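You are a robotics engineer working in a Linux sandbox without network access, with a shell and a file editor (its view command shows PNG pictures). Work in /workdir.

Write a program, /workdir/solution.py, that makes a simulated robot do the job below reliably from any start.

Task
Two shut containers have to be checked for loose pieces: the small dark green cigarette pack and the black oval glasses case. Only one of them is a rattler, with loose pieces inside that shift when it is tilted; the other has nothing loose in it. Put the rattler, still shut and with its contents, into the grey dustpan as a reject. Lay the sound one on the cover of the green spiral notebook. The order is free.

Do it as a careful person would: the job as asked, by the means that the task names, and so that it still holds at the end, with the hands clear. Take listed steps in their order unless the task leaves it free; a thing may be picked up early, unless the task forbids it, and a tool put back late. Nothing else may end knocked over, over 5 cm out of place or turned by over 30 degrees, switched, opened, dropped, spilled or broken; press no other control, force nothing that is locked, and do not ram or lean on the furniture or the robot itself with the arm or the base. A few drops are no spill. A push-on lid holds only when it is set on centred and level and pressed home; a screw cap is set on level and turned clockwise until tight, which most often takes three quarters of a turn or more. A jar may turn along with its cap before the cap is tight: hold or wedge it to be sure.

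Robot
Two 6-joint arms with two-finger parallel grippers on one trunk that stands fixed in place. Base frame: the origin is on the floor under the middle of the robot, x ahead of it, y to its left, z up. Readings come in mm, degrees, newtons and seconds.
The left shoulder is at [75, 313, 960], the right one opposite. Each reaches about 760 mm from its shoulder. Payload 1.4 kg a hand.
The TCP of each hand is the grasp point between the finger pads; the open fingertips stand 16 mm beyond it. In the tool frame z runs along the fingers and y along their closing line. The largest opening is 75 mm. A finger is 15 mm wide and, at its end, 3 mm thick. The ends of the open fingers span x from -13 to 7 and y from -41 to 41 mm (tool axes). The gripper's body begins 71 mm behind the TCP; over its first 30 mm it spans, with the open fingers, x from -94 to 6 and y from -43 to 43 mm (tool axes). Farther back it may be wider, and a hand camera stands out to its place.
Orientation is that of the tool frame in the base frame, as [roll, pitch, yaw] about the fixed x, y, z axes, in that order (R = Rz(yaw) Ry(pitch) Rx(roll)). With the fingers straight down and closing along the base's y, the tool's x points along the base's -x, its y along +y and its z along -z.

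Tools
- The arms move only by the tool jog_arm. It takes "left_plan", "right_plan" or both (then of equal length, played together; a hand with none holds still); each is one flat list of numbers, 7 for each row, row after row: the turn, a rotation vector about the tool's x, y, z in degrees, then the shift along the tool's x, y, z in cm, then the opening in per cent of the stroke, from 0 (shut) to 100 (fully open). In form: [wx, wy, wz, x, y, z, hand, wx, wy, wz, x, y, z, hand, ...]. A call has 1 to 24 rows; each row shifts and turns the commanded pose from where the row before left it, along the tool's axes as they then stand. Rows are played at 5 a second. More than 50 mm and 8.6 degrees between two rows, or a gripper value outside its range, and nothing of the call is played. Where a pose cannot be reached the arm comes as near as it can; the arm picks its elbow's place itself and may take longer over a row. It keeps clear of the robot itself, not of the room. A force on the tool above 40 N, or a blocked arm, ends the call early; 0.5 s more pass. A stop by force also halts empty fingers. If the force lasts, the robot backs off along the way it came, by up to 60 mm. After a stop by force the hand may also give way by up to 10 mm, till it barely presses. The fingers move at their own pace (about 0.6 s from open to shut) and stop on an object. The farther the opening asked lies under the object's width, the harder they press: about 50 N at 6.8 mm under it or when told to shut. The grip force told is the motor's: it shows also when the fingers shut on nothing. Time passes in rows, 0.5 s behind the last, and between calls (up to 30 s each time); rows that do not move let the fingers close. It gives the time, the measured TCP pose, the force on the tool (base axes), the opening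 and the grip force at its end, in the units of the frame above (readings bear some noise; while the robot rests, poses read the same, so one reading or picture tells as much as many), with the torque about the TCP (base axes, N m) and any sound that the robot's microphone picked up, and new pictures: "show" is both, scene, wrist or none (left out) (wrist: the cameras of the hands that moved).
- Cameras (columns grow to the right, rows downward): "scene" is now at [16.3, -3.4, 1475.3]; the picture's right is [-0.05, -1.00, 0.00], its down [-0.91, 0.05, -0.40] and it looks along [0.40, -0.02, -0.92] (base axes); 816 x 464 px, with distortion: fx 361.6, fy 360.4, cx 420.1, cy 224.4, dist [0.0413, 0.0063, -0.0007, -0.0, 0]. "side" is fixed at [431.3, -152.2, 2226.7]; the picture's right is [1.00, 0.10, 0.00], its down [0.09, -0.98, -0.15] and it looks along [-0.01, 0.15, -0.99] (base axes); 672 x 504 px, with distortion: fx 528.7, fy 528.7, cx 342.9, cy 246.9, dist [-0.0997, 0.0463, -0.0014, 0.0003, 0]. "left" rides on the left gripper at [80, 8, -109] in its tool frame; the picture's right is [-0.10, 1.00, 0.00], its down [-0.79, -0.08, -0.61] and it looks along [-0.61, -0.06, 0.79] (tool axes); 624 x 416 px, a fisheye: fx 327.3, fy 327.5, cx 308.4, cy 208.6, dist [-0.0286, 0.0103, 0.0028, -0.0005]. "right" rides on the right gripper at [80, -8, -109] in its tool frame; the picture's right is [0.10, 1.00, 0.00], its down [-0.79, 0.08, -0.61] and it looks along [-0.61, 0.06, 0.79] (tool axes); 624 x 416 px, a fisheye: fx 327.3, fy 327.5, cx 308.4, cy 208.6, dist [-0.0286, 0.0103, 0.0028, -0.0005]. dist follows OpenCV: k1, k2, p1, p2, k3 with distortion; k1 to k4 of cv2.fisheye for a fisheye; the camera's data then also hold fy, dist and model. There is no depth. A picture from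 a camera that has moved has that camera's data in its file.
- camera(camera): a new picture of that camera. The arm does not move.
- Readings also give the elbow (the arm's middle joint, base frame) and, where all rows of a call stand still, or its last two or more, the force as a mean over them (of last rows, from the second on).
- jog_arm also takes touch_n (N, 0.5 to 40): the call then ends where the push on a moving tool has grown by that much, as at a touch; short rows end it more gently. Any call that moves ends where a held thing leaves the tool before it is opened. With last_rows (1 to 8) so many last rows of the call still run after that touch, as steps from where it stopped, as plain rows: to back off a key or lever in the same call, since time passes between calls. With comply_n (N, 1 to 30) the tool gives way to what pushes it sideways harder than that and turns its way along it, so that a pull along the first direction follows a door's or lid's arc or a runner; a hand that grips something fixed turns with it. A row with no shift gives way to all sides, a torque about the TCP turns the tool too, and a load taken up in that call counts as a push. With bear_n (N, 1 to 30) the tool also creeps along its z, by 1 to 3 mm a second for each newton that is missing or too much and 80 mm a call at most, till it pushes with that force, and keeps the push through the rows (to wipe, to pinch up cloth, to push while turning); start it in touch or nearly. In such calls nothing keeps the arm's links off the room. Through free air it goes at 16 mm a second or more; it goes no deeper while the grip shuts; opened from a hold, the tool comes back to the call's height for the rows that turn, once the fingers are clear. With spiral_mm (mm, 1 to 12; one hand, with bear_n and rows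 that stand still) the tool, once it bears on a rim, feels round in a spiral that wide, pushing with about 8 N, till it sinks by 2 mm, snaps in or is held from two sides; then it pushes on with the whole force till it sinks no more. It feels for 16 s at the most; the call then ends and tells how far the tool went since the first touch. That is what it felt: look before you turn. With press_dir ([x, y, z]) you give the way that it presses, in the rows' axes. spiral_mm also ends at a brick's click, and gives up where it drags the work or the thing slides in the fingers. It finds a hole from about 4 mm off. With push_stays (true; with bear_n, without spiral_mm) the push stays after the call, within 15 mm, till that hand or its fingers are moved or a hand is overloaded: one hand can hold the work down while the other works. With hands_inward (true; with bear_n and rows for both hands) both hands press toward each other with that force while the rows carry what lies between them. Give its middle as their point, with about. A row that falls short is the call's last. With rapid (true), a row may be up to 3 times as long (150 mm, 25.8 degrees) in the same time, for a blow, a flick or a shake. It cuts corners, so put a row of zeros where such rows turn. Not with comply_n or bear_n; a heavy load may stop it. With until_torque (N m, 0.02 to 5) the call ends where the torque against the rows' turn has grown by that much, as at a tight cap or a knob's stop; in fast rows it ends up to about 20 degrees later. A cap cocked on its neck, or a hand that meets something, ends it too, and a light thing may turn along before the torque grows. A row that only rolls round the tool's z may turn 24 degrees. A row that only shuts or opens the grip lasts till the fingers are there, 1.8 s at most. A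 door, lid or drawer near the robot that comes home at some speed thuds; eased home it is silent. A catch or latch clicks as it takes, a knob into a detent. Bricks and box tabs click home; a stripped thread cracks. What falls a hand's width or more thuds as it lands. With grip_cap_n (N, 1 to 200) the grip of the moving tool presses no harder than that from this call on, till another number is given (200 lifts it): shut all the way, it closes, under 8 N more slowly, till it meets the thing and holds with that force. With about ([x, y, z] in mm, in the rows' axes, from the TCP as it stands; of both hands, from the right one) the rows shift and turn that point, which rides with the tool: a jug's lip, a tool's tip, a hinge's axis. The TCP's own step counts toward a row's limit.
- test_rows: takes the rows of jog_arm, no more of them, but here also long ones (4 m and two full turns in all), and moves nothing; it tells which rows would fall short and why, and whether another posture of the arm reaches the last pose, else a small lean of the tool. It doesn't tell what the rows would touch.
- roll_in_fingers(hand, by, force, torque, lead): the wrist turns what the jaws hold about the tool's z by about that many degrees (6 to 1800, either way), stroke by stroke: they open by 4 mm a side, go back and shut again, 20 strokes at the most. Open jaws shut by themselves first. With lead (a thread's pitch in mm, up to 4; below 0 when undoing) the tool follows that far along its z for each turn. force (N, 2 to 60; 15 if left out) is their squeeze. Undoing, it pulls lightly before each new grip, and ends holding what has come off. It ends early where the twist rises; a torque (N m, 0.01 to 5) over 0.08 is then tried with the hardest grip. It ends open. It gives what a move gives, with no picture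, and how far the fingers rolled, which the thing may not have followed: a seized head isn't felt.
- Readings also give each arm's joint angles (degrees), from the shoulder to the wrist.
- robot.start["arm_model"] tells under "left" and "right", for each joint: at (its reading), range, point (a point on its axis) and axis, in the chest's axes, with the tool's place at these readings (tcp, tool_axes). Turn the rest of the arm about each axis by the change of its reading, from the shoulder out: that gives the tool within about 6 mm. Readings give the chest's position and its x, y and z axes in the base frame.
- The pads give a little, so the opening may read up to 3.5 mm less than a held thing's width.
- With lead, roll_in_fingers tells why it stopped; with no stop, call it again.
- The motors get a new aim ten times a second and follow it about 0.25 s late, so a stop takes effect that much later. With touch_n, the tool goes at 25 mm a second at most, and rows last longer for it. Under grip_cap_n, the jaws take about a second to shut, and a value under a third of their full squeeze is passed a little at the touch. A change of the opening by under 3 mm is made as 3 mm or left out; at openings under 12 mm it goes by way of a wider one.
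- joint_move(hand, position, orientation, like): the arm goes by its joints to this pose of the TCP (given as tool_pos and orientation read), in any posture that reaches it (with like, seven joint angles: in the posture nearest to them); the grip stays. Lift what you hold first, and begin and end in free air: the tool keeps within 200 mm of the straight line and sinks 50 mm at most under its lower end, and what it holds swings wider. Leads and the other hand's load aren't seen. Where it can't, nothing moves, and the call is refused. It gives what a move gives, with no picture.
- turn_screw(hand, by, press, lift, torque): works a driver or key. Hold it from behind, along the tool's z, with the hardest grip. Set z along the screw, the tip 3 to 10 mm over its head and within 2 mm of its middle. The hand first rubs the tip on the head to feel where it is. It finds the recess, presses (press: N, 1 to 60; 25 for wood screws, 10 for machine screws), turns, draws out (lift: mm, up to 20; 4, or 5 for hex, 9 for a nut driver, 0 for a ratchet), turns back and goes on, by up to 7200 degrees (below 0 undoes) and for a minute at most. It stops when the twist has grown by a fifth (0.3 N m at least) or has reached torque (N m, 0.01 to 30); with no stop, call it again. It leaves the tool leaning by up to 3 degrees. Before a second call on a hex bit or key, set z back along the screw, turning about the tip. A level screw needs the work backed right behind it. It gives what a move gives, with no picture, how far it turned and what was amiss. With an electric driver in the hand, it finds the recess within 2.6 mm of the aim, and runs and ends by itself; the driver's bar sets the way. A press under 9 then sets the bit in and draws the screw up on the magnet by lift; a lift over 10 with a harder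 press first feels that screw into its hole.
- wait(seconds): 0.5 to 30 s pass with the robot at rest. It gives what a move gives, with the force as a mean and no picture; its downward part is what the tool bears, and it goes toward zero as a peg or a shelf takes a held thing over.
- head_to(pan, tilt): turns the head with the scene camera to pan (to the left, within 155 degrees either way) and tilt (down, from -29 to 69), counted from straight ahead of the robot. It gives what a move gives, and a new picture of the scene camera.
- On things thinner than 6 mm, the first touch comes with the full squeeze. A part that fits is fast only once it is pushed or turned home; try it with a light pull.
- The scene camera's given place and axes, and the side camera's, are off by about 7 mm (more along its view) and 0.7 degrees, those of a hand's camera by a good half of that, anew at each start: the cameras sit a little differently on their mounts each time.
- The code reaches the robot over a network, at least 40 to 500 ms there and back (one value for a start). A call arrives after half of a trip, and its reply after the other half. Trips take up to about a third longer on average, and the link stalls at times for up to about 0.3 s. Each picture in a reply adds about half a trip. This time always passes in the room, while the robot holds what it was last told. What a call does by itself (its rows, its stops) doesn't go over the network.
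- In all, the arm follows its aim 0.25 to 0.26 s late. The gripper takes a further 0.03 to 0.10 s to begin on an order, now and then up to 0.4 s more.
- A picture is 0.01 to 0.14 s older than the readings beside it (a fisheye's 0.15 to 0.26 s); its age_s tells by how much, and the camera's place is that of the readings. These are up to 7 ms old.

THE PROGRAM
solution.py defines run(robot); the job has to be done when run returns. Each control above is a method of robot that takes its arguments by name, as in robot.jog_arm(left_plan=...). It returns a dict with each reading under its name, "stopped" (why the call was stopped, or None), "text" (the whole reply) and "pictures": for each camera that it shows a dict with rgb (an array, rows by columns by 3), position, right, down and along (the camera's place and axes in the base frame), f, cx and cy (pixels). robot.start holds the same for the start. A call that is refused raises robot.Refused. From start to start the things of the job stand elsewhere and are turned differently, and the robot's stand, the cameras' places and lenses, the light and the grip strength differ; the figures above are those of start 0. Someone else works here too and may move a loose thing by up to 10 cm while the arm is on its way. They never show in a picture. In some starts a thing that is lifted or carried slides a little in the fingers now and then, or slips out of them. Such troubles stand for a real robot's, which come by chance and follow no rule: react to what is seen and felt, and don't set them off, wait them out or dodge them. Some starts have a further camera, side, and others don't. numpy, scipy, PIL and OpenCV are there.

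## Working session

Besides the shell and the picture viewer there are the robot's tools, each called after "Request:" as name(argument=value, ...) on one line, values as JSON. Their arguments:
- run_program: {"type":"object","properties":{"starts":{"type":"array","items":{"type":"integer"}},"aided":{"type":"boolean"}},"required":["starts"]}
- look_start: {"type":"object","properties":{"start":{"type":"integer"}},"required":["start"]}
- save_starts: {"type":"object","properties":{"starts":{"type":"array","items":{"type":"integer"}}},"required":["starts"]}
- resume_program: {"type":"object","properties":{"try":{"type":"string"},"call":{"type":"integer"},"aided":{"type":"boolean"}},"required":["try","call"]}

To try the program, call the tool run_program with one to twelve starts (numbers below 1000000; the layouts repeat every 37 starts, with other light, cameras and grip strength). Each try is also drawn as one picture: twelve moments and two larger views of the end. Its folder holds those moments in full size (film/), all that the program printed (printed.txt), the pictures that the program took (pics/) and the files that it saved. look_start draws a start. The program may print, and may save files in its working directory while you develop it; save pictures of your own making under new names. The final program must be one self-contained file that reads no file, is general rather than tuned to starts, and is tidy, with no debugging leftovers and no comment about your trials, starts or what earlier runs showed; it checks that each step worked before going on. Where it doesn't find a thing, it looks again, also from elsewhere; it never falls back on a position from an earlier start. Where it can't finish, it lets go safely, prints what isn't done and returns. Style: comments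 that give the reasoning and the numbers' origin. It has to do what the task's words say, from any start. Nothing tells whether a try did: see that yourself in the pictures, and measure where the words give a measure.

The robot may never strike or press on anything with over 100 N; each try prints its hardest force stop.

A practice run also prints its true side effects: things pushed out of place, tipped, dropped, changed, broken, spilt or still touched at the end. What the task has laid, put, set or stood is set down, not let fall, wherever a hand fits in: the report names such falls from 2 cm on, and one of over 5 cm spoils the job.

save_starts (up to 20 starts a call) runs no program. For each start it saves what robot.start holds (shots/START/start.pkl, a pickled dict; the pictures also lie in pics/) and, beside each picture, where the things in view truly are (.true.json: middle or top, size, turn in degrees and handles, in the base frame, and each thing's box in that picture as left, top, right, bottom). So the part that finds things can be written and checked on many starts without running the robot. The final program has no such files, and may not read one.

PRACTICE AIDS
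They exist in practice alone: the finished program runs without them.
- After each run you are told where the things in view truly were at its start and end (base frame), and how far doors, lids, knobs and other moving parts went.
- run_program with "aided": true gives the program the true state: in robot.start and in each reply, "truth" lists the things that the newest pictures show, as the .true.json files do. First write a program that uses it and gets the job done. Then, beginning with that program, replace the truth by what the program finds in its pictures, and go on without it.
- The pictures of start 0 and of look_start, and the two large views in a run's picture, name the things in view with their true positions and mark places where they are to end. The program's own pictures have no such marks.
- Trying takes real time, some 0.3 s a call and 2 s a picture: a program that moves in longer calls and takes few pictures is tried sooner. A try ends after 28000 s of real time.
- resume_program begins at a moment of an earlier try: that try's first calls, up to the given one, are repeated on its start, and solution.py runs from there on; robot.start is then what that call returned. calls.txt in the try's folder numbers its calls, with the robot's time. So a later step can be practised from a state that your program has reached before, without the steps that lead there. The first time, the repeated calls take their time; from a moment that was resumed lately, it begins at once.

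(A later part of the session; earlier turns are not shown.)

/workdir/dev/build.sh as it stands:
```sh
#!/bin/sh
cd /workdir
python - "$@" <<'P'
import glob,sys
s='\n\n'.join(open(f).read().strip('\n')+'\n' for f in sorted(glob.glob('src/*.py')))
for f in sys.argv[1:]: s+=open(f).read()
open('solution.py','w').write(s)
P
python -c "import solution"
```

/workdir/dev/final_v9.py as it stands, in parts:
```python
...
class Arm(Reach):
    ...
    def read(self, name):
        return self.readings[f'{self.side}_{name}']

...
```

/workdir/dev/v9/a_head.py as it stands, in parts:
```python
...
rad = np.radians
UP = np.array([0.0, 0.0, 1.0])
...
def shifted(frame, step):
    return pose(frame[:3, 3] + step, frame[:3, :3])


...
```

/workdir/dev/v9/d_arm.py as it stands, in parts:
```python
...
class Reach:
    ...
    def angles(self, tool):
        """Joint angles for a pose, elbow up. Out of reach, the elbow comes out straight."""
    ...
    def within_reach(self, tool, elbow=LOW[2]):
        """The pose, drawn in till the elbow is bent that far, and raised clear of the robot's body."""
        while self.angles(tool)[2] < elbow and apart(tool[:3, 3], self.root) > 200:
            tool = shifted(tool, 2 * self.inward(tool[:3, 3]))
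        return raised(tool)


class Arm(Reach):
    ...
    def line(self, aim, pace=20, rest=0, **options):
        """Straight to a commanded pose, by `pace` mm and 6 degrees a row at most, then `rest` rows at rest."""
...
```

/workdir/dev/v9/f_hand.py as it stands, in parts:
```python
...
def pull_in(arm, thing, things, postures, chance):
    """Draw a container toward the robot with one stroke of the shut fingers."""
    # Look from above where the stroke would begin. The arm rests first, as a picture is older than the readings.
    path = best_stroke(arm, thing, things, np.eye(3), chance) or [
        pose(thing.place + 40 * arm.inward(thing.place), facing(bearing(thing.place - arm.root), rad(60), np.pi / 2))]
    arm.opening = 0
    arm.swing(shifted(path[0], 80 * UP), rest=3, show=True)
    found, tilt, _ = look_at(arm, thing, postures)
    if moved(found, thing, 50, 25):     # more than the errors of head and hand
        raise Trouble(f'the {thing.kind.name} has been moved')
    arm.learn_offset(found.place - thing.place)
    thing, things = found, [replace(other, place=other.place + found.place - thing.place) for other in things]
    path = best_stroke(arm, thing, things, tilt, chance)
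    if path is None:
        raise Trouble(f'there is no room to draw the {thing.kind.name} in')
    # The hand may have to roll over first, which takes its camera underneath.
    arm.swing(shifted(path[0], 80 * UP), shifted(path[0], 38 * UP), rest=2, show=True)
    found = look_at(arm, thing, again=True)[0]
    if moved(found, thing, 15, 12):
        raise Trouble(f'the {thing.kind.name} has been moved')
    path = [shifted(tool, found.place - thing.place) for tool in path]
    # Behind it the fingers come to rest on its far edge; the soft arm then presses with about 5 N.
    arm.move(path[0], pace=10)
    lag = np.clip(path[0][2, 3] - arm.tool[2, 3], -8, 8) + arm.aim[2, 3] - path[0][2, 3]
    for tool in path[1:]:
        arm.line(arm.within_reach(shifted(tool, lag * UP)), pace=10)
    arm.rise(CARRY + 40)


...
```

```bash
cd /workdir && cut -c1-170 runs/071_start2235/trace.txt | sed -n '231,520p' | grep -v -E "UPSET|see (notebook|dustpan)" | head -240
```

```text
== recover
== let_go
103 l t312.9 n2 at[619 183 790] err[1 -1 6] e61 F[-7 1 1] w75.2 g0 T[590 198 776] y140.0 t15  
104 l t314.5 n3 at[617 184 831] err[-1 -0 -9] e56 F[5 -1 -2] w75.2 g0 T[590 198 776] y140.0 t15  
105 l t316.6 n2 at[617 184 832] err[-1 -0 -8] e56 F[3 -0 -0] w64.0 g0 T[590 198 776] y140.0 t15  
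106 l t318.1 n3 at[617 184 872] err[-2 -0 -13] e48 F[3 -1 -2] w75.2 g0 T[590 198 776] y140.0 t15  
== survey
107 l t322.2 n16 at[149 569 1001] err[2 2 -3] e88 F[2 4 1] w75.2 g0 T[590 198 776] y140.0 t15  
   see pack [574 279 743] 137  q0.72 s1.00 [0.0 0.0] TRUE [584 281 753] 43.0 t0
   see case [593 195 743] 139  q0.94 s1.00 [0.0 0.0] TRUE [590 198 776] 140.0 t15
   plan left lean 35 shift 5 case [630 115 720] 168
== pick_up case [607 188 720] 139
109 l t333.6 n14 at[580 205 824] err[-3 -3 4] e80 F[-9 2 1] w75.2 g0 T[590 198 776] y140.0 t15  
   see case [616 181 721] 136  q0.71 s0.90 [-0.4 -0.8] TRUE [590 198 776] 140.0 t15
   strap -0.56
110 l t336.0 n5 at[632 181 792] err[2 1 7] e58 F[-4 1 0] w75.2 g0 T[591 199 776] y146.0 t15  
   see case [603 193 737] 143  q0.50 s0.73 [0.1 -0.6] TRUE [591 199 776] 146.0 t15
   strap -1.00
111 l t338.1 n3 at[629 180 778] err[3 0 7] e60 F[-3 1 2] w75.2 g0 T[591 198 776] y146.0 t15  
   see case [583 209 745] 142  q0.58 s0.65 [0.3 -0.2] TRUE [591 198 776] 146.0 t15
   strap -1.03
!! pick_up the glasses case has been moved
== recover
== let_go
112 l t339.8 n2 at[629 180 778] err[3 0 7] e60 F[-3 0 1] w75.2 g0 T[591 198 776] y146.0 t15  
113 l t341.3 n3 at[625 180 818] err[-1 1 -9] e57 F[-1 1 -3] w75.2 g0 T[591 198 776] y146.0 t15  
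114 l t342.9 n2 at[626 180 820] err[-1 1 -6] e56 F[-5 1 -2] w64.4 g0 T[591 198 776] y146.0 t15  
115 l t344.4 n3 at[625 180 858] err[-2 0 -14] e50 F[3 1 -2] w74.4 g0 T[591 198 776] y146.0 t15  
== survey
116 l t348.5 n15 at[150 567 1001] err[3 -0 -3] e88 F[1 0 0] w74.4 g0 T[591 198 776] y146.0 t15  
   see pack [574 278 743] 136  q0.74 s1.00 [0.0 0.0] TRUE [584 281 753] 43.0 t0
   see case [594 195 743] 145  q0.93 s1.00 [0.0 0.0] TRUE [591 198 776] 146.0 t15
== pull_in pack [606 267 708] 136
118 l t359.4 n18 at[570 267 792] err[3 -3 4] e126 F[0 1 2] w0.0 g19 T[584 281 753] y43.0 t0  
   see pack [597 286 712] 131  q0.75 s1.00 [-0.7 -2.4] TRUE [584 281 753] 43.0 t0
!! pull_in there is no room to draw the cigarette pack in
== recover
119 l t362.5 n4 at[568 268 861] err[1 -2 -3] e127 F[3 -0 -4] w0.0 g20 T[584 281 753] y43.0 t0  
== survey
120 l t366.6 n15 at[145 565 997] err[-2 -2 -6] e90 F[-0 -2 -2] w75.2 g0 T[584 281 753] y43.0 t0  
   see pack [574 279 743] 139  q0.74 s1.00 [0.0 0.0] TRUE [584 281 753] 43.0 t0
   see case [594 195 743] 145  q0.94 s1.00 [0.0 0.0] TRUE [591 198 776] 146.0 t15
   plan left lean 35 shift 22 case [630 126 725] 168
== pick_up case [608 200 725] 145
122 l t377.7 n14 at[581 216 827] err[-1 -1 2] e82 F[-6 0 1] w75.2 g0 T[591 198 776] y146.0 t15  
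   see case [603 192 726] 143  q0.71 s0.86 [-0.1 -0.2] TRUE [591 198 776] 146.0 t15
   strap -0.81
123 l t379.9 n4 at[616 191 796] err[1 0 5] e69 F[-6 2 0] w75.2 g0 T[591 198 776] y146.0 t15  
   see case [591 200 739] 144  q0.67 s0.72 [-0.3 -0.8] TRUE [591 198 776] 146.0 t15
   strap -0.95
124 l t381.8 n2 at[618 187 781] err[2 -0 4] e66 F[-3 1 1] w75.2 g0 T[591 198 776] y146.0 t15  
   see case [584 206 744] 143  q0.68 s0.68 [-0.3 -1.1] TRUE [591 198 776] 146.0 t15
   strap -1.11
125 l t384.0 n4 at[622 185 761] err[2 1 10] e65 F[-6 2 1] w75.2 g0 T[591 198 776] y146.0 t15  
126 l t385.1 n1 at[622 185 761] err[2 1 -1] e65 F[-2 -0 -1] w75.2 g0 T[591 198 776] y146.0 t15  
127 l t386.7 n3 at[607 193 761] err[4 -4 -3] e72 F[11 -1 -2] w75.2 g0 T[585 197 776] y153.0 t13  
128 l t388.5 n3 at[606 194 760] err[3 -4 -4] e72 F[-4 -0 0] w69.2 g23 T[584 196 776] y152.0 t13  
130 l t393.0 n4 at[601 195 846] err[0 0 -0] e66 F[-9 1 -0] w0.0 g21 T[576 196 776] y142.0 t0  
!! pick_up left arm: the glasses case is no longer in the fingers
== recover
== survey
131 l t396.5 n13 at[149 570 1002] err[2 3 -2] e88 F[-1 0 -0] w75.2 g0 T[576 196 776] y142.0 t0  
   see pack [574 278 743] 137  q0.78 s1.00 [0.0 0.0] TRUE [584 281 753] 43.0 t0
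   see case [580 193 743] 141  q0.91 s1.00 [0.0 0.0] TRUE [576 196 776] 142.0 t0
   plan left lean 35 shift 14 pack [429 -30 713] -180
== pick_up pack [593 278 713] 137
133 l t407.0 n10 at[529 340 817] err[1 0 4] e94 F[-4 0 2] w75.2 g0 T[584 281 753] y43.0 t0  
   see pack [575 271 730] 141  q0.58 s1.00 [-2.0 -1.9] TRUE [584 281 753] 43.0 t0
134 l t409.9 n4 at[538 300 799] err[0 1 4] e95 F[-1 1 1] w75.2 g0 T[584 281 753] y43.0 t0  
   see pack [585 278 725] 131  q0.78 s1.00 [-0.1 -2.5] TRUE [584 281 753] 43.0 t0
135 l t412.2 n4 at[567 299 766] err[1 -1 3] e80 F[-7 -2 2] w75.2 g0 T[584 281 753] y43.0 t0  
   see pack [612 258 712] 130  q0.38 s1.00 [1.8 -0.5] TRUE [584 281 753] 43.0 t0
!! pick_up the cigarette pack has been moved
== recover
== let_go
136 l t414.1 n2 at[567 299 766] err[2 -0 4] e80 F[-5 -1 1] w75.2 g0 T[584 281 753] y43.0 t0  
137 l t415.7 n3 at[564 298 810] err[-2 -1 -8] e76 F[-5 -1 -1] w75.2 g0 T[584 281 753] y43.0 t0  
138 l t417.2 n2 at[563 299 810] err[-2 -1 -7] e76 F[2 0 -2] w64.4 g0 T[584 281 753] y43.0 t0  
139 l t418.7 n3 at[563 299 854] err[-3 -1 -9] e72 F[-0 0 -3] w74.4 g0 T[584 281 753] y43.0 t0  
== survey
140 l t422.0 n11 at[148 569 1000] err[1 2 -4] e88 F[-1 -4 -3] w74.4 g0 T[584 281 753] y43.0 t0  
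   see pack [574 278 743] 137  q0.77 s1.00 [0.0 0.0] TRUE [584 281 753] 43.0 t0
   see case [579 193 743] 141  q0.92 s1.00 [0.0 0.0] TRUE [576 196 776] 142.0 t0
   plan left lean 35 shift 14 pack [411 -22 730] 135
== pick_up pack [574 271 730] 137
142 l t432.1 n10 at[511 332 835] err[2 -1 4] e100 F[-4 -1 1] w74.4 g0 T[584 281 753] y43.0 t0  
   see pack [578 276 729] 132  q0.78 s1.00 [-0.6 -3.1] TRUE [584 281 753] 43.0 t0
143 l t435.0 n4 at[547 314 798] err[0 2 4] e84 F[-4 -1 1] w74.4 g0 T[584 281 753] y43.0 t0  
   see pack [579 280 734] 132  q0.64 s1.00 [-0.8 -3.9] TRUE [584 281 753] 43.0 t0
144 l t437.0 n3 at[558 301 776] err[-2 1 3] e80 F[-6 0 1] w74.4 g0 T[584 281 753] y43.0 t0  
   see pack [604 261 716] 130  q0.60 s1.00 [1.8 -1.4] TRUE [584 281 753] 43.0 t0
!! pick_up the cigarette pack has been moved
== recover
== let_go
145 l t438.9 n2 at[558 301 776] err[-2 1 3] e80 F[-5 -0 1] w74.4 g0 T[584 281 753] y43.0 t0  
146 l t440.6 n3 at[558 301 820] err[-2 1 -8] e76 F[0 0 -2] w74.4 g0 T[584 281 753] y43.0 t0  
147 l t442.2 n2 at[558 301 820] err[-2 1 -7] e76 F[-1 -1 -2] w66.4 g0 T[584 281 753] y43.0 t0  
148 l t443.8 n3 at[558 301 863] err[-2 1 -10] e70 F[-6 -1 -2] w74.4 g0 T[584 281 753] y43.0 t0  
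== survey
149 l t447.0 n11 at[149 568 1002] err[2 1 -2] e88 F[0 1 -0] w74.4 g0 T[584 281 753] y43.0 t0  
   see pack [574 278 743] 137  q0.77 s1.00 [0.0 0.0] TRUE [584 281 753] 43.0 t0
   see case [580 193 743] 141  q0.92 s1.00 [0.0 0.0] TRUE [576 196 776] 142.0 t0
   plan left lean 28 shift 14 pack [414 -32 729] -180
== pick_up pack [578 276 729] 137
151 l t457.7 n11 at[521 330 843] err[0 0 5] e89 F[-1 0 2] w74.4 g0 T[584 281 753] y43.0 t0  
   see pack [576 279 731] 132  q0.72 s1.00 [-0.8 -2.9] TRUE [584 281 753] 43.0 t0
152 l t460.7 n4 at[550 311 802] err[0 2 4] e76 F[-2 0 1] w74.4 g0 T[584 281 753] y43.0 t0  
   see pack [579 279 734] 133  q0.64 s1.00 [-0.9 -3.3] TRUE [584 281 753] 43.0 t0
153 l t462.7 n3 at[560 298 777] err[-3 1 4] e73 F[-5 -1 0] w74.4 g0 T[584 281 753] y43.0 t0  
   see pack [580 282 736] 132  q0.71 s1.00 [-0.9 -4.3] TRUE [584 281 753] 43.0 t0
154 l t464.4 n1 at[567 300 780] err[1 -0 5] e69 F[-8 -1 1] w74.4 g0 T[584 281 753] y43.0 t0  
155 l t466.3 n5 at[569 297 753] err[-1 4 11] e67 F[-12 1 5] w74.8 g0 T[584 281 753] y43.0 t0  
156 l t467.5 n1 at[569 296 754] err[-1 3 -0] e67 F[-3 1 -0] w74.4 g0 T[584 281 753] y43.0 t0  
157 l t470.8 n3 at[572 294 755] err[1 2 1] e67 F[-1 0 0] w46.4 g10 T[585 281 754] y43.0 t0  
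158 l t472.6 n4 at[568 294 839] err[-3 2 -10] e58 F[-1 -0 -3] w46.4 g10 T[579 280 835] y43.0 t2  
159 l t475.3 n8 at[462 64 842] err[-1 -0 -5] e79 F[5 -2 -1] w46.4 g10 T[465 33 837] y16.0 t2  
   held [14.9 -2.0 17.8] 0 TRUE dz 15 t2
160 l t481.3 n24 at[461 65 849] err[-1 1 2] e80 F[-5 3 -0] w46.4 g10 T[465 35 845] y16.0 t1  
   held [14.9 -2.0 17.8] 0 TRUE dz 15 t1
161 l t486.5 n20 at[461 66 849] err[-2 2 2] e80 F[-5 2 -1] w46.4 g9 T[465 36 841] y17.0 t7  
   check [-0.022] 0 True
162 l t489.7 n10 at[398 -29 836] err[1 -1 7] e86 F[-1 0 2] w46.4 g9 T[416 -45 829] y91.0 t9  
   held [14.9 -2.0 17.8] 0 TRUE dz 17 t9
   goals moved False
164 l t492.4 n4 at[397 -28 770] err[1 -2 5] e91 F[0 -0 2] w46.4 g9 T[415 -44 763] y91.0 t9  
   goals moved False
== lower pack [412 -30 731] -180
166 l t494.4 n1 at[396 -27 761] err[0 -1 5] e91 F[-0 -1 0] w46.4 g10 T[415 -43 756] y91.0 t7  
167 l t495.5 n1 at[397 -28 760] err[0 -1 14] e91 F[-4 4 7] w46.0 g16 T[415 -43 756] y91.0 t7  
168 l t496.7 n1 at[398 -28 758] err[1 -2 21] e91 F[-6 5 10] w46.0 g17 T[415 -43 755] y91.0 t5  
169 l t498.1 n2 at[398 -26 760] err[0 0 -4] e91 F[2 -1 -2] w46.0 g17 T[414 -42 755] y92.0 t5  
  -> 9.4
== let_go
170 l t499.6 n2 at[396 -26 759] err[-1 0 -4] e91 F[0 1 -1] w75.2 g0 T[414 -43 753] y91.0 t0  
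171 l t501.2 n3 at[395 -25 810] err[-3 2 -8] e88 F[0 1 -4] w75.2 g0 T[414 -43 753] y91.0 t0  
172 l t502.9 n2 at[395 -24 811] err[-2 3 -7] e88 F[0 -1 -1] w66.4 g0 T[414 -43 753] y91.0 t0  
173 l t504.4 n3 at[397 -24 855] err[-1 2 -9] e82 F[-1 1 -2] w75.2 g0 T[414 -43 753] y91.0 t0  
== survey
174 l t508.6 n16 at[146 568 999] err[-1 1 -5] e89 F[-1 -1 -2] w75.2 g0 T[414 -43 753] y91.0 t0  
   see pack [404 -45 743] -178  q0.81 s1.00 [0.0 0.0] TRUE [414 -43 753] 91.0 t0
   see case [578 190 743] 143  q1.00 s1.00 [0.0 0.0] TRUE [575 194 776] 143.0 t0
   plan right lean 20 shift 0 pack [468 -225 745] 165
== pick_up pack [404 -45 743] -178
176 r t517.9 n13 at[352 -44 866] err[0 2 6] e104 F[2 2 2] w75.2 g0 T[414 -43 753] y91.0 t0  
   see pack [409 -40 747] 177  q0.99 s1.00 [-1.3 0.4] TRUE [414 -43 753] 91.0 t0
177 r t520.2 n4 at[383 -44 818] err[-5 -0 2] e101 F[-3 -2 1] w75.2 g0 T[414 -43 753] y91.0 t0  
   see pack [411 -39 748] 177  q0.96 s1.00 [-1.2 -0.3] TRUE [414 -43 753] 91.0 t0
178 r t522.3 n3 at[403 -39 792] err[-4 -1 2] e97 F[-4 -3 1] w75.2 g0 T[414 -43 753] y91.0 t0  
   see pack [408 -38 746] 177  q0.93 s1.00 [-1.5 0.9] TRUE [414 -43 753] 91.0 t0
179 r t524.8 n5 at[412 -35 762] err[-1 2 6] e98 F[-2 -1 4] w74.8 g0 T[414 -43 753] y91.0 t0  
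180 r t526.1 n1 at[412 -36 763] err[-0 2 -2] e98 F[0 0 -2] w75.2 g0 T[414 -43 753] y91.0 t0  
181 r t529.6 n3 at[411 -37 763] err[-1 0 -2] e98 F[1 1 0] w45.6 g12 T[414 -42 754] y91.0 t0  
182 r t531.4 n4 at[408 -39 851] err[-4 -2 -9] e91 F[-2 -1 -3] w45.6 g12 T[411 -44 842] y91.0 t1  
183 r t533.5 n6 at[474 -222 839] err[-2 -2 -7] e98 F[4 1 0] w45.6 g12 T[476 -225 830] y79.0 t1  
   held [-3.3 -0.4 16.5] 0 TRUE dz 19 t1
   goals moved False
185 r t536.1 n3 at[480 -221 798] err[1 -2 3] e103 F[1 0 2] w45.6 g12 T[483 -224 790] y79.0 t2  
   goals moved False
== lower pack [474 -220 749] 165
187 r t538.0 n1 at[477 -221 788] err[0 -2 2] e103 F[2 0 2] w45.6 g12 T[479 -225 780] y79.0 t1  
188 r t539.1 n1 at[478 -221 781] err[1 -2 4] e103 F[0 -0 1] w45.6 g13 T[481 -224 772] y79.0 t1  
189 r t540.4 n1 at[478 -221 772] err[1 -2 4] e104 F[0 -0 2] w45.6 g11 T[480 -224 762] y79.0 t2  
190 r t541.6 n1 at[478 -220 767] err[2 -1 8] e104 F[-1 -2 4] w45.6 g12 T[480 -224 757] y79.0 t0  
191 r t542.8 n1 at[480 -220 765] err[4 -1 15] e104 F[-2 -1 9] w45.6 g12 T[482 -224 757] y79.0 t0  
192 r t544.1 n2 at[478 -220 767] err[-0 -2 -3] e104 F[-1 -1 -1] w45.6 g12 T[481 -224 757] y79.0 t0  
  -> -0.6
== let_go
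193 r t545.7 n2 at[477 -221 767] err[-2 -2 -3] e104 F[-2 -2 -0] w75.2 g0 T[480 -224 757] y79.0 t0  
194 r t547.2 n3 at[474 -221 817] err[-4 -2 -8] e100 F[0 -0 -3] w75.2 g0 T[480 -224 757] y79.0 t0  
195 r t548.8 n2 at[475 -221 818] err[-4 -2 -7] e100 F[2 -0 -2] w66.0 g0 T[480 -224 757] y79.0 t0  
196 r t550.3 n3 at[476 -221 862] err[-3 -2 -9] e94 F[3 1 -2] w75.2 g0 T[480 -224 757] y79.0 t0  
== survey
197 r t553.5 n11 at[145 -569 997] err[-2 -1 -6] e88 F[-1 -0 -1] w75.2 g0 T[480 -224 757] y79.0 t0  
   see pack [471 -226 743] 170  q0.78 s1.00 [0.0 0.0] TRUE [480 -224 757] 79.0 t0
   see case [578 190 743] 143  q1.00 s1.00 [0.0 0.0] TRUE [575 194 776] 143.0 t0
   plan left lean 40 shift 5 case [609 119 744] 168
== pick_up case [571 187 744] 143
199 l t562.4 n13 at[542 209 844] err[2 -1 7] e101 F[-1 0 2] w75.2 g0 T[575 194 776] y143.0 t0  
   see case [604 178 715] 140  q0.73 s0.86 [0.0 -0.1] TRUE [575 194 776] 143.0 t0
   strap -0.65
200 l t565.0 n6 at[611 182 779] err[1 2 7] e78 F[-5 0 2] w75.2 g0 T[576 194 776] y148.0 t1  
   see case [622 167 739] 132  q0.32 s1.00 [-0.4 -0.4] TRUE [576 194 776] 148.0 t1
   strap -0.19
!! pick_up the glasses case has been moved
== recover
== let_go
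201 l t566.8 n2 at[611 182 779] err[1 2 7] e78 F[-5 0 2] w75.2 g0 T[576 194 776] y148.0 t0  
202 l t568.4 n3 at[608 182 819] err[-2 2 -8] e75 F[2 -0 -2] w75.2 g0 T[576 194 776] y148.0 t0  
203 l t569.9 n2 at[608 182 821] err[-2 2 -7] e74 F[2 -0 -0] w66.0 g0 T[576 194 776] y148.0 t0  
204 l t571.5 n3 at[608 181 862] err[-1 2 -10] e70 F[7 -1 -2] w75.2 g0 T[576 194 776] y148.0 t0  
== survey
205 l t575.3 n14 at[148 569 1001] err[1 2 -3] e88 F[1 4 1] w75.2 g0 T[576 194 776] y148.0 t0  
   see pack [471 -226 743] 170  q0.77 s1.00 [0.0 0.0] TRUE [480 -224 757] 79.0 t0
   see case [579 190 743] 148  q1.00 s1.00 [0.0 0.0] TRUE [576 194 776] 148.0 t0
   plan left lean 35 shift 5 case [642 110 715] 168
== pick_up case [604 178 715] 148
207 l t584.4 n13 at[578 197 818] err[0 1 3] e85 F[-10 1 1] w75.2 g0 T[576 194 776] y148.0 t0  
   see case [605 184 722] 144  q0.79 s0.85 [-0.2 -0.4] TRUE [576 194 776] 148.0 t0
   strap -0.97
208 l t586.8 n4 at[617 184 791] err[1 3 5] e68 F[-8 1 1] w75.2 g0 T[576 194 776] y148.0 t0  
   see case [600 182 731] 146  q0.56 s0.79 [0.2 0.0] TRUE [576 194 776] 148.0 t0
   strap -0.86
209 l t588.7 n3 at[624 170 771] err[-2 3 4] e64 F[-7 1 1] w75.2 g0 T[576 193 776] y151.0 t0  
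   see case [609 182 734] 147  q0.48 s0.81 [0.1 0.6] TRUE [576 193 776] 151.0 t0
   strap -0.35
210 l t590.2 n1 at[636 170 777] err[-0 1 5] e61 F[-7 1 2] w75.2 g0 T[576 193 776] y151.0 t1  
211 l t592.2 n5 at[656 164 760] err[6 2 19] e51 F[-12 4 5] w75.2 g0 T[577 192 776] y152.0 t1  
212 l t593.4 n1 at[654 164 760] err[5 2 0] e50 F[-2 1 -2] w75.2 g0 T[577 192 776] y152.0 t1  
213 l t595.5 n6 at[617 182 760] err[3 -3 -2] e71 F[7 -3 -1] w75.2 g0 T[575 193 776] y152.0 t1  
214 l t597.4 n3 at[614 183 760] err[1 -2 -2] e72 F[2 -1 0] w64.8 g20 T[575 194 776] y153.0 t2  
216 l t601.6 n4 at[611 185 847] err[0 -1 0] e65 F[6 -1 0] w2.8 g0 T[569 191 776] y158.0 t1  
!! pick_up left arm: the glasses case is no longer in the fingers
== recover
== survey
217 l t605.4 n14 at[148 570 1000] err[1 2 -3] e88 F[2 2 -0] w75.2 g0 T[569 191 776] y158.0 t1  
   see pack [471 -226 743] 170  q0.78 s1.00 [0.0 0.0] TRUE [480 -224 757] 79.0 t0
   see case [572 188 743] 157  q1.00 s1.00 [0.0 0.0] TRUE [569 191 776] 158.0 t1
   plan left lean 40 shift 5 case [642 115 722] 168
== pick_up case [599 182 722] 157
219 l t614.6 n12 at[485 230 820] err[3 -1 5] e122 F[1 0 1] w75.2 g0 T[569 191 776] y158.0 t1  
   see case [586 183 724] 155  q0.76 s1.00 [-1.6 -1.4] TRUE [569 191 776] 158.0 t1
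   strap -0.88
220 l t617.0 n4 at[510 222 788] err[-1 1 2] e114 F[-4 0 1] w75.2 g0 T[569 191 776] y158.0 t1  
   see case [584 185 729] 157  q0.55 s1.00 [-1.0 -1.7] TRUE [569 191 776] 158.0 t1
   strap -0.89
221 l t619.0 n3 at[529 214 770] err[-2 2 2] e109 F[-6 2 2] w75.2 g0 T[569 191 776] y158.0 t1  
   see case [585 188 736] 158  q0.67 s1.00 [-1.4 -3.8] TRUE [569 191 776] 158.0 t1
   strap -0.88
222 l t621.2 n4 at[552 208 756] err[3 1 11] e102 F[-2 2 2] w75.2 g0 T[573 191 776] y159.0 t0  
223 l t622.3 n1 at[551 208 757] err[2 1 -3] e102 F[-2 1 -0] w75.2 g0 T[573 191 776] y159.0 t1  
224 l t624.4 n5 at[582 196 767] err[1 2 5] e90 F[-8 2 2] w75.2 g0 T[573 191 776] y160.0 t0  
225 l t625.5 n1 at[581 196 757] err[1 2 5] e90 F[-4 1 2] w75.2 g0 T[573 191 776] y160.0 t1  
226 l t627.2 n3 at[582 196 757] err[1 2 6] e90 F[-4 1 2] w69.2 g20 T[573 191 776] y160.0 t1  
```

```bash
cd /workdir && sed -n '1196,1574p' dev/final_v9.py
```

```text
        place = apply(np.linalg.inv(sighting.thing.frame), tool[:3, 3])
        if arm.load is CASE:        # too little shows of its ends to tell a shift along it
            place[0] = arm.grip[0, 3]
        arm.grip = pose(place, arm.grip[:3, :3])
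    rolled = 3 * (arm.width - arm.read('width'))        # the case's oval section narrows as it rolls or sinks
    return max(rolled, arm.grip[2, 3] - DEPTH, abs(arm.grip[0, 3]) - arm.load.size[0] / 2 + 22)


class Check:
    """What tilting has shown of one container; it is kept over several grips.

    Loose pieces may be heard. They also stay at the end that was down last, which shows in the
    torque about the fingers' closing line once the container is level again.
    """

    def __init__(self):
        self.shifts = []        # that torque's change, for each time that both ends were down
        self.sounds = 0
        self.breaks = 0         # times that the tilting was broken off for a new grip

    @property
    def signs(self):
        """Above 1 the container rattles. A single sound may come from elsewhere."""
        return max(abs(np.mean(self.shifts or [0])) / SHIFT, self.sounds / 1.5)

    @property
    def done(self):
        """A quiet container needs one round, and one that shows any sign gets five."""
        return len(self.shifts) >= (1 if self.signs < 0.5 else 5)

    def tilt(self, arm, spot):
        """Tilt the load to each end in turn, until the check is done or the load needs a new grip."""
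        level, *ends = tilting_poses(arm, spot)
        # Friction adds 0.03 N m against each joint's last motion, so they all come to rest from the same side.
        beside = arm.links(arm.angles(level) + rad([3, -5, 4, 4, 4, 4]))[1]
        arm.swing(level, show=True)
        while not self.done:
            arm.sounds, torques = 0, []
            for end in ends:
                # The picture may err by 8 mm, so each break allows more: the check must come to an end.
                if looseness(arm) > LOOSE + 3 * self.breaks:
                    self.breaks += 1
                    return
                arm.swing(end, beside, level, rest=1, show=True)
                torques.append(np.dot(arm.read('moment'), arm.tool[:3, 1]))
            self.shifts.append(torques[0] - torques[1])
            self.sounds += arm.sounds
        print(f'Tilted the {arm.load.name}:', 'it rattles.' if self.signs > 1 else 'nothing was heard or felt.')


def lower(arm, berth):
    """Lower the load onto a berth until the arm stalls, and ease the push again.

    The force reading is mostly friction, but a touch shows plainly as a hand that sinks by less than
    half of what it is told. A load that has turned in the fingers touches early, with one end; a
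    further step lays it flat. Returns how far above the berth's height the load has come to rest.
    """
    target = berth.frame @ arm.grip
    if arm.tool[2, 3] > target[2, 3] + 35:
        arm.move(shifted(target, 22 * UP))
    heights, lag = [arm.tool[2, 3] - target[2, 3]], arm.aim[:3, 3] - arm.tool[:3, 3]
    while heights[-1] > -35 and len(heights) < 15:
        if len(heights) == 1 or heights[-2] - heights[-1] > 6.5:        # still in free air, so steer
            lag = arm.aim[:3, 3] - arm.tool[:3, 3]
            arm.move(shifted(target, (heights[-1] - 9) * UP))
        else:
            arm.rise(-9)
        heights.append(arm.tool[2, 3] - target[2, 3])
        steps = 2 if heights[-1] < 12 else 3
        if len(heights) > steps and heights[-1 - steps] - heights[-1] < 4.5 * steps:
            # The arm would only begin to rise 8 mm below its command; at 5 mm it hardly presses any more.
            arm.line(arm.within_reach(pose(arm.tool[:3, 3] + lag * [1, 1, 0] + 5 * UP, arm.aim[:3, :3])))
            return heights[-1]
    raise Trouble(f'nothing bears the {berth.kind.name} at its place')


def let_go(arm):
    """Open fully, wait for the fingers and leave straight up.

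    A case that lies 10 degrees askew in the fingers fills their whole opening and may stay wedged. So
    they shut a little once they are just over its top. If it has come along, it is taken down again,
    and the open fingers slide down its sides to their tips, which lets it come square.
    """
    def open_to(width):
        arm.opening = width
        arm.play([arm.aim] * 2)

    arm.load, down = None, arm.aim
    open_to(75)
    for depth in (14, 17, 20, 23):
        arm.rise(55)            # the arm's friction swallows up to 20 mm of this
        open_to(65)
        if arm.read('width') < 68:
            arm.opening = 75
            arm.rise(CARRY - 35)
            return
        arm.line(down)
        open_to(75)
        arm.rise(-depth)
        arm.line(down)
    raise Trouble(f'something stays wedged in the {arm.side} hand')


# --------------------------------------------------------------------------------------- job

PATIENCE = 10       # bad rounds in a row after which a container is given up


class Job:
    """Each round starts from a fresh look at the desk and does the next thing that is missing."""

    def __init__(self, robot):
        self.robot = robot
        self.arms = Arm(robot, 'left'), Arm(robot, 'right')
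        self.things = {}        # as the head last saw them
        self.ground = []        # places where things have lain
        self.overview = None    # the head's last picture with nothing in the way
        self.clutter = None     # its first, with the containers hidden: what still looks like that is neither of them
        self.postures = {}      # other faces on which a container may lie since it was last touched
        self.known_berths = {}  # by container and goal, for as long as the things lie as they do
        self.moves = {CASE: 0, PACK: 0}         # times that each was set down
        self.misses = {CASE: 0, PACK: 0}        # rounds in a row that ended in trouble
        self.checks = {CASE: Check(), PACK: Check()}
        self.laid = {}          # where containers were set down, unless they have been touched since
        self.chance = np.random.default_rng(0)

    def goal_of(self, kind):
        """Where a container belongs.

        Exactly one of them rattles. Pieces that fit in the pack may be too light to hear or feel, so it
        is the rattler by elimination, unless the case shows signs, and the stronger ones.
        """
        rattler = CASE if self.checks[CASE].signs > max(self.checks[PACK].signs, 1) else PACK
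        return DUSTPAN if kind is rattler else NOTEBOOK

    def views(self):
        """Pictures of the desk from ever other sides, each with its shift against the head's places."""
        for pan, tilt in ((5, 55), (30, 48), (-25, 52)):
            yield View(self.robot.head_to(pan=pan, tilt=tilt)['pictures']['scene']), np.zeros(3)
        for arm in self.arms:       # from here a hand's camera sees the desk from x = 300 to 750 past its fingers
            arm.swing(pose([330, 240 * arm.outward, DESK + 280], facing(0, rad(12))), show=True)
            view = arm.view()
            arm.park()
            yield view, arm.offset

    def seek(self, kind, view, offset):
        """The best sighting of a thing in one view: its rank, and the thing in the head's places."""
        # An upset container shows so little of itself that it is looked for only where clutter is ruled out.
        expected, postures = self.laid.get(kind), self.postures.get(kind, ()) if view is self.overview else ()
        find = partial(find_from_afar, view, middles=TILES + offset)
        sighting = or_upset(find(kind, expected=expected), postures, find, expected)
        thing = Thing(kind, sighting.thing.place - offset, sighting.thing.yaw)
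        novel = self.overview.sample(self.overview.novel, self.overview.pixels([[thing.place]]))[0].item()
        return rank(sighting, expected) * (1 if novel or kind.hull is None else 0.75), thing

    def survey(self):
        """Find all four things, with both arms out of the way."""
        for arm in self.arms:
            arm.park()
        ranks, things, eyes = dict.fromkeys((PACK, CASE, NOTEBOOK, DUSTPAN), 0), {}, {}
        for count, (view, offset) in enumerate(self.views()):
            if count == 0:
                self.overview = view
                if self.clutter:
                    view.rule_out(self.clutter)
            for kind in [kind for kind in ranks if ranks[kind] < 0.7]:
                sureness, thing = self.seek(kind, view, offset)
                if sureness > ranks[kind]:
                    ranks[kind], things[kind], eyes[kind] = sureness, thing, view.place
            # A thing in the clear ranks above 0.8, under glare or on a dark ground about 0.65, and clutter below 0.6.
            if min(ranks.values()) >= (0.7 if count < 2 else 0.6):
                break
        for kind in ranks:
            if ranks[kind] < 0.5:
                raise Trouble(f'the {kind.name} was not found')
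        self.things = things
        if not self.clutter:
            self.clutter = self.overview
            for kind in (PACK, CASE):
                self.clutter.hide(apply(things[kind].frame, kind.hull))
        for kind in (PACK, CASE):       # what lies on a goal is higher than the desk, and so nearer to the eye
            thing, eye = things[kind], eyes[kind]
            for goal in (NOTEBOOK, DUSTPAN):
                higher = thing.place + (eye - thing.place) * goal.bed[3] / (eye[2] - DESK)
                if margin([higher], things[goal]) > 0:
                    things[kind] = replace(thing, place=higher)
        self.ground += [thing.place for thing in self.things.values()]
        self.ground += list(apply(self.things[NOTEBOOK].frame, rectangle(-90, 90, 60, 0)))

    def goals_have_moved(self, arm):
        """Look past the working arm at the notebook and the dustpan, and note any new place."""
        view = View(self.robot.camera(camera='scene')['pictures']['scene'])
        arm.hide_in(view)
        changed = False
        for kind in (NOTEBOOK, DUSTPAN):
            old = self.things[kind]
            there = refine(view, old)
            if there.seen > 0.3 and there.quality > 0.75 and not moved(there.thing, old, 12, 6):
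                continue
            new = find_from_afar(view, kind, [old.place], 130)
            if new.seen > 0.3 and new.quality > max(0.7, there.quality) and moved(new.thing, old, 12, 6):
                self.things[kind], changed = new.thing, True
        if changed:
            self.known_berths.clear()
        return changed

    def missing(self):
        """The containers that are not yet checked and set down at their goals.

        A fifth of its length may seem to stick out: the head errs by 10 mm, and an end may lie on the
        dustpan's lip or overhang the cover, which is narrower than the case is long.
        """
        return [kind for kind in (CASE, PACK) if not self.checks[kind].done or kind not in self.laid
                or margin(footprint(self.things[kind]), self.things[self.goal_of(kind)]) < -kind.size[0] / 5]

    def nearest_arm(self, thing):
        return min(self.arms, key=lambda arm: apart(arm.root, thing.place))

    def seen_by(self, arm, kind):
        """A thing, and the list of the others, in an arm's own readings."""
        things = {key: replace(thing, place=thing.place + arm.offset) for key, thing in self.things.items()}
        return things.pop(kind), list(things.values())

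    def berths(self, arm, kind):
        """Where a container may be taken, in this arm's readings.

        That is its goal, or the desk, where the arm that is nearest to the goal takes it with a new
        grip. Each such stop costs more than the one before.
        """
        goal = self.things[self.goal_of(kind)]
        if (kind, goal) not in self.known_berths:       # they take a second to work out, while a load may slide
            giver, taker = self.nearest_arm(self.things[kind]), self.nearest_arm(goal)
            others = [thing for key, thing in self.things.items() if key is not kind]
            direct, choices = berths_on(goal, kind), bare_berths(self.overview, self.ground, self.things[kind], others)
            relays = relay_berths(giver, taker, kind, choices, direct, others)
            relays = [(cost + 2 + 2 * self.moves[kind], berth) for cost, berth in relays]
            self.known_berths[kind, goal] = sorted(direct + relays, key=lambda entry: entry[0])
        return [(cost, replace(berth, place=berth.place + arm.offset)) for cost, berth in self.known_berths[kind, goal]]

    def plan(self, kind):
        """The arm, grip and berth for a container's next move. After trouble, chance brings in other grips."""
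        plans, whim = [], 2 * max(self.misses[kind] - 1, 0)
        for arm in self.arms:
            thing, others = self.seen_by(arm, kind)
            holds = holds_on(arm, thing, others)
            berths = self.berths(arm, kind) if holds else []
            for cost, grip in holds:
                onward, berth = best_berth(arm, grip, berths, others)
                if berth:
                    plans.append((cost + onward + self.chance.uniform(0, whim), arm, grip, berth))
        if not plans:
            raise Trouble(f'no arm can take the {kind.name} to the {self.goal_of(kind).name}')
        return min(plans, key=lambda plan: plan[0])[1:]

    def touch(self, kind):
        """Note that a container is about to be touched, which may upset it. Returns how else it may lie already."""
        self.laid.pop(kind, None)
        postures, self.postures[kind] = self.postures.get(kind, ()), UPSET[kind]
        return postures

    def bring(self, kind):
        """Pick a container up, check it if that is still to do, and set it down at or nearer to its goal."""
        arm, grip, berth = self.plan(kind)
        before = arm.offset
        pick_up(arm, self.seen_by(arm, kind)[0], grip, self.touch(kind))
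        if not self.checks[kind].done:
            # Should it fall, near the berth is well inside the desk's edges, and within 480 mm any grip reaches it.
            spot = 0.3 * arm.source.place + 0.7 * (berth.place + arm.offset - before)
            self.checks[kind].tilt(arm, spot + max(apart(spot, arm.root) - 480, 0) * arm.inward(spot))
        # Someone may move a goal while the arm is on its way, so the head looks from above and again at the last.
        for _ in range(4):
            _, berth = best_berth(arm, arm.grip, self.berths(arm, kind), self.seen_by(arm, kind)[1])
            if berth is None:
                raise Trouble(f'the {kind.name} is not held so that it could be set down at its goal')
            arm.swing(shifted(berth.frame @ arm.grip, CARRY * UP), show=True)
            looseness(arm)
            if self.goals_have_moved(arm):
                continue
            arm.move(shifted(berth.frame @ arm.grip, 22 * UP))
            if not self.goals_have_moved(arm):
                break
            arm.rise(CARRY - 10)
        else:
            raise Trouble(f'the goal of the {kind.name} does not stay in one place')
        if lower(arm, berth) > 22:      # the arm's own error in height is 12 mm at most
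            raise Trouble(f'something is under the {kind.name}')
        let_go(arm)
        self.laid[kind] = replace(berth, place=(berth.place - arm.offset) * [1, 1, 0] + DESK * UP)
        self.postures[kind] = () if arm.source.kind is kind else UPSET[kind]
        self.moves[kind] += 1

    def too_far(self, kind):
        """Whether a container lies beyond a good grip's reach.

        The case is drawn in only for want of a fair grip, as it may be on the notebook. If drawing in
        fails time and again, any grip is tried in between.
        """
        arm = self.nearest_arm(self.things[kind])
        thing, others = self.seen_by(arm, kind)
        good = np.inf if self.misses[kind] % 3 == 2 else 3.5 if kind is PACK else 12
        return apart(thing.place, arm.root) > 540 and not any(cost < good for cost, _ in holds_on(arm, thing, others))

    def next_up(self):
        """The container to work on, if any. After 7 bad rounds in a row the other gets its turn.

        The case goes first, as its check settles where the pack belongs. But a far pack is drawn in
        before that: the low hand needs the room that the case would take up on the notebook.
        """
        order = (PACK, CASE) if self.too_far(PACK) else (CASE, PACK)
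        left = [kind for kind in order if kind in self.missing() and self.misses[kind] < PATIENCE]
        return min(left, key=lambda kind: self.misses[kind] >= 7, default=None)

    def advance(self, kind):
        """Take a container one step nearer to its goal."""
        if self.too_far(kind):
            arm = self.nearest_arm(self.things[kind])
            pull_in(arm, *self.seen_by(arm, kind), self.touch(kind), self.chance)
        else:
            self.bring(kind)

    def recover(self):
        """Leave both hands empty and above everything. A load goes back to where it came from."""
        for arm in self.arms:
            for attempt in range(4):
                try:
                    if arm.load:
                        if attempt < 2:
                            arm.rise(max(DESK + CARRY + 30 - arm.tool[2, 3], 0))
                            arm.swing(shifted(arm.source.frame @ arm.grip, CARRY * UP))
                        else:       # the way back is barred, so it goes down where it is
                            frame = arm.tool @ np.linalg.inv(arm.grip)
                            arm.source = Thing(arm.load, np.array([*frame[:2, 3], DESK]), bearing(frame[:3, 0]))
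                        lower(arm, arm.source)
                    # Low fingers that are not shut may have something between them.
                    if arm.load or arm.tool[2, 3] < DESK + CARRY and arm.read('width') > 3:
                        let_go(arm)
                    if arm.tool[2, 3] < DESK + CARRY + 20:
                        arm.rise(DESK + CARRY + 45 - arm.tool[2, 3])
                    break
                except Trouble as trouble:
                    print(f'While clearing the {arm.side} hand: {trouble}.')

    def work(self):
        """Go on until nothing more can be done; 40 rounds are five times what a job without trouble may take."""
        for rounds_left in range(40, -1, -1):
            kind = None
            try:
                self.survey()
                kind = self.next_up()
                if not kind or not rounds_left:
                    return
                self.advance(kind)
                self.misses[kind] = 0
            except Trouble as trouble:
                print(f'Looking again: {trouble}.')
                self.recover()
                for concerned in [kind] if kind else [CASE, PACK]:
                    self.misses[concerned] += 1
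                if min(self.misses.values()) >= PATIENCE:
                    return

    def report(self):
        """Print what the last look has shown to be done, and what is not."""
        if all(check.done and check.signs <= 1 for check in self.checks.values()):
            print(f'No rattle was heard or felt in either; the {PACK.name} is the reject by elimination.')
        for kind, check in self.checks.items():
            goal = 'in the dustpan' if self.goal_of(kind) is DUSTPAN else 'on the notebook'
            if not check.done:
                print(f'Not done: the {kind.name} has not been checked and sorted.')
            elif kind in self.missing():
                print(f'Not done: the {kind.name} has not been set down {goal}.')
            else:
                print(f'Done: the {kind.name} lies {goal}.')


def run(robot):
    job = Job(robot)
    job.work()
    job.report()
```

```bash
cd /workdir && sed -n '985,1075p' dev/final_v9.py; cat > dev/t64.py <<'E'
# per stroke: elbow at touch-down, worst height error while drawing, planned and true travel of the thing
import glob, re, sys, numpy as np
for f in sorted(sum((glob.glob(g + '/trace.txt') for g in sys.argv[1:]), [])):
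    blocks = re.split(r'^== ', open(f).read(), flags=re.M)
    out = []
    for b in blocks:
        if not b.startswith('pull_in'): continue
        lines = b.split('\n'); last = max(i for i, l in enumerate(lines) if 'see ' in l) if any('see ' in l for l in lines) else 0
        rows = [re.search(r'at\[(.*?)\] err\[(.*?)\] e(\d+).*?T\[(.*?)\]', l) for l in lines[last + 1:]]
        rows = [r for r in rows if r]
        if len(rows) < 2: continue
        at = np.array([r.group(1).split() for r in rows], float); err = np.array([r.group(2).split() for r in rows], float); T = np.array([r.group(4).split() for r in rows], float)
        out.append('e%s z%d %d%s' % (rows[0].group(3), err[:-1, 2].max(), np.hypot(*(T[-1] - T[0])[:2]), '!' if '!!' in b else ''))
    if out: print(f.split('/')[1], ' | '.join(out))
E
python dev/t64.py 'runs/061_*' 'runs/062_*' 'runs/069_*' 'runs/071_*' 'runs/058_*' 'runs/059_*' 'runs/060_*'
```

```text
                if thing.kind is PACK and (point + past * out - thing.place) @ thing.frame[:3, 0] > x / 2 - 12:
                    sureness *= 0.1
                # Tips that may ride over the top must stop short of the near edge, or they flip it.
                length = whole_way if past * away > 8 else (past * away + 32) / away
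                if length > 15:
                    yield sureness * (1 + away) / 2 * (1 - aside / 200), point + past * out, way, min(length, whole_way)
        elif askew < 22 and -0.6 < away < 0.2:
            # A push next to a side's near corner turns it by a degree for each 1.5 mm, and follows that corner in.
            near, far = sorted(side, key=lambda corner: apart(corner, root))
            way = turn(2, -hand * rad(25)) @ -normal
            start = near + 16 * (far - near) / apart(*side) - 14 * way
            yield 0.3 if away < 0 else 0.2, start, way, 14 + 1.5 * (40 - askew)


def best_stroke(arm, thing, things, tilt, chance):
    """The tool's poses along the best stroke that keeps the hand and a container off the other things.

    Chance has a part in the choice, so that a stroke which did nothing is not simply repeated.
    """
    inward, things = arm.inward(thing.place), obstacles(thing, things)
    foot = thing.place + apart(thing.place, arm.root) * inward + (thing.kind.size[2] - HOOK) * UP     # under the root
    reach = next((reach for reach in range(790, 500, -2) if all(
        pushing_pose(arm, foot - reach * inward, roll, tilt) is not None for roll in (np.pi / 2, -np.pi / 2))), 500)
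    choices = [(worth * part * np.cos(bend) ** 4, start, turn(2, bend) @ way * length * part)
               for worth, start, way, length in strokes(thing, arm.root, reach - 1)
               for worth in [worth * chance.uniform(0.75, 1)] for part in (1, 0.7, 0.4) for bend in rad([0, 20, -20])]
    for _, start, step in sorted(choices, key=lambda choice: -choice[0]):
        if min(gap(footprint(thing) + step * part, things) for part in (0.5, 1)) < 8:
            continue
        # The fingers push with their straight edge, which is on the camera's side, if there is room for it.
        roll = np.copysign(np.pi / 2, np.cross(step, inward)[2])
        for roll in (roll, -roll):
            path = [pushing_pose(arm, point, roll, tilt) for point in np.linspace(start, start + step, 3)]
            if all(tool is not None and gap(apply(tool, hand_points(0)), things) > 8 for tool in path):
                return path
    return None


def tilted(arm, spot, heading, angle):
    """The tool's pose with its load tilted lengthwise above a spot, as low as both stay clear."""
    axes = turn(2, heading) @ arm.grip[:3, :3] @ turn(1, angle)
    points = np.vstack([hand_points(arm.load.size[1]), apply(np.linalg.inv(arm.grip), arm.load.hull)])
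    return pose([*spot[:2], DESK + CARRY + 5 - (points @ axes[2]).min()], axes)


def tilting_poses(arm, spot):
    """Poses near a spot with the load level, tilted one way and tilted the other.

    The wrist can't tilt both ways in one place, so each pose has a place and a heading of its own.
    """
    steps = [np.array([x, y, 0]) for x in range(-150, 151, 50) for y in range(-150, 151, 50)]
    choices = []
    for angle in (0, TILT, -TILT):
        above = [tilted(arm, spot, heading, angle) for heading in rad(np.arange(0, 360, 15))]
        poses = [(np.linalg.norm(step) / 100, shifted(tool, step)) for tool in above for step in steps]
        spare = rad(3 if angle else 10)         # the level pose is neared from the side
        choices.append([(cost, arm.angles(tool), tool) for cost, tool in poses if arm.slack(tool) > spare])
    if not all(choices):
        raise Trouble(f'the {arm.side} arm has no room to tilt the {arm.load.name}')
    costs, angles = ([np.array([choice[k] for choice in some]) for some in choices] for k in (0, 1))
    # Each tilted pose should be near the level one in its joints, and that near the present pose.
    ways = [costs[k] + np.linalg.norm(angles[0][:, None] - angles[k], axis=2) for k in (1, 2)]
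    from_here = np.linalg.norm(angles[0] - arm.angles(arm.aim), axis=1)
    level = np.argmin(costs[0] + sum(way.min(axis=1) for way in ways) + from_here / 4)
    return choices[0][level][2], choices[1][ways[0][level].argmin()][2], choices[2][ways[1][level].argmin()][2]


# ---------------------------------------------------------------------------------- handling

SHIFT = 0.12        # N m; a change of torque that stands out from the joints' friction, which makes up to 0.09
LOOSE = 10.0        # a load that has slid this far toward the fingertips has used up half of its hold


def look_at(arm, thing, postures=(), again=False):
    """Find a thing in the picture that came with the arm's last move, as it is given or in another posture.

    One that this hand has just seen needs less proof: from lower down, the glossy pack may mirror
    the window. Returns the thing, the hand's true tilt and, for the case, the side of its strap.
    """
    view, pivot = arm.view(), arm.tool[:3, 3]
    sighting = or_upset(find_from_hand(view, thing, pivot), postures,
                        lambda posture: find_from_hand(view, replace(thing, kind=posture), pivot), thing)
    if rank(sighting, thing) < (0.35 if again else 0.5):
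        raise Trouble(f'the {arm.side} hand does not see the {thing.kind.name} where it was')
    found = sighting.thing
    if abs(wrap(found.yaw - thing.yaw)) > np.pi / 2:        # keep the same end in front
        found = replace(found, yaw=found.yaw + np.pi)
    return found, sighting.tilt, strap_side(view, as_shown(found, sighting.tilt, pivot)) if found.kind is CASE else 0


def pull_in(arm, thing, things, postures, chance):
061_start1119 e32 z27 91 | e47 z15 68
061_start1124 e47 z10 18 | e45 z22 67 | e48 z11 21 | e41 z13 58 | e47 z8 20 | e42 z19 67
061_start1135 e34 z28 42 | e40 z20 96 | e42 z7 91
061_start1144 e47 z6 18 | e48 z11 14 | e34 z27 83 | e49 z24 93 | e46 z8 92
061_start1145 e36 z23 107 | e42 z19 93 | e77 z17 42
061_start1156 e35 z24 87 | e48 z5 11 | e47 z15 63
061_start1157 e51 z11 25 | e40 z11 63
061_start1161 e48 z10 20 | e44 z19 68 | e47 z9 23 | e44 z13 61
061_start1172 e34 z29 29 | e34 z22 96 | e43 z10 88 | e78 z10 42
061_start1181 e44 z7 18 | e47 z8 13 | e33 z25 93 | e45 z19 61 | e48 z1 22 | e49 z12 64
061_start1182 e35 z24 106 | e42 z14 90 | e74 z8 45
062_start1124 e43 z11 28 | e46 z20 71 | e48 z9 24 | e43 z19 70
062_start1144 e47 z4 18 | e44 z10 19 | e35 z27 71 | e40 z20 82
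062_start1156 e35 z23 89 | e44 z14 67
062_start1157 e50 z12 31 | e39 z10 61
062_start1161 e47 z10 28 | e42 z22 72 | e48 z12 28 | e45 z18 67 | e39 z11 12 | e35 z10 12 | e33 z32 43 | e68 z10 24 | e35 z20 8 | e47 z9 1 | e43 z10 7 | e46 z10 0 | e48 z11 1 | e35 z13 5 | e44 z4 0 | e47 z7 0 | e37 z17 40 | e48 z10 3 | e43 z18 50 | e42 z7 46
062_start1181 e45 z1 22 | e35 z27 101 | e44 z13 64
062_start1198 e49 z8 25 | e43 z20 72 | e48 z9 28 | e42 z21 70
062_start1218 e46 z4 19 | e34 z25 96 | e48 z16 64 | e48 z7 25 | e50 z12 66
069_start1296 e44 z21 109 | e47 z10 82
069_start1297 e34 z23 71 | e46 z23 97
069_start1298 e34 z29 43 | e44 z16 88
069_start1299 e70 z12 45
069_start1302 e45 z5 87
069_start1303 e37 z21 91 | e60 z9 78
071_start2235 e33 z20 4 | e33 z44 3 | e32 z41 29 | e38 z29 85 | e47 z12 70
```

```bash
cd /workdir && grep -n "lag \* UP)), pace=10" src/*.py && python - <<'E'
import glob
for f in glob.glob('src/*.py'):
    s = open(f).read()
    old = """    for tool in path[1:]:
        arm.line(arm.within_reach(shifted(tool, lag * UP)), pace=10)
"""
    new = """    for tool in path[1:]:       # a nearly straight elbow has to creep, as in a swing
        arm.line(arm.within_reach(shifted(tool, lag * UP)), pace=3 if arm.angles(arm.aim)[2] < rad(50) else 10)
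"""
    if old in s:
        open(f, 'w').write(s.replace(old, new)); print('patched', f)
E
sh dev/build.sh dev/tail.py
```

```text
src/f_hand.py:49:        arm.line(arm.within_reach(shifted(tool, lag * UP)), pace=10)
patched src/f_hand.py
```

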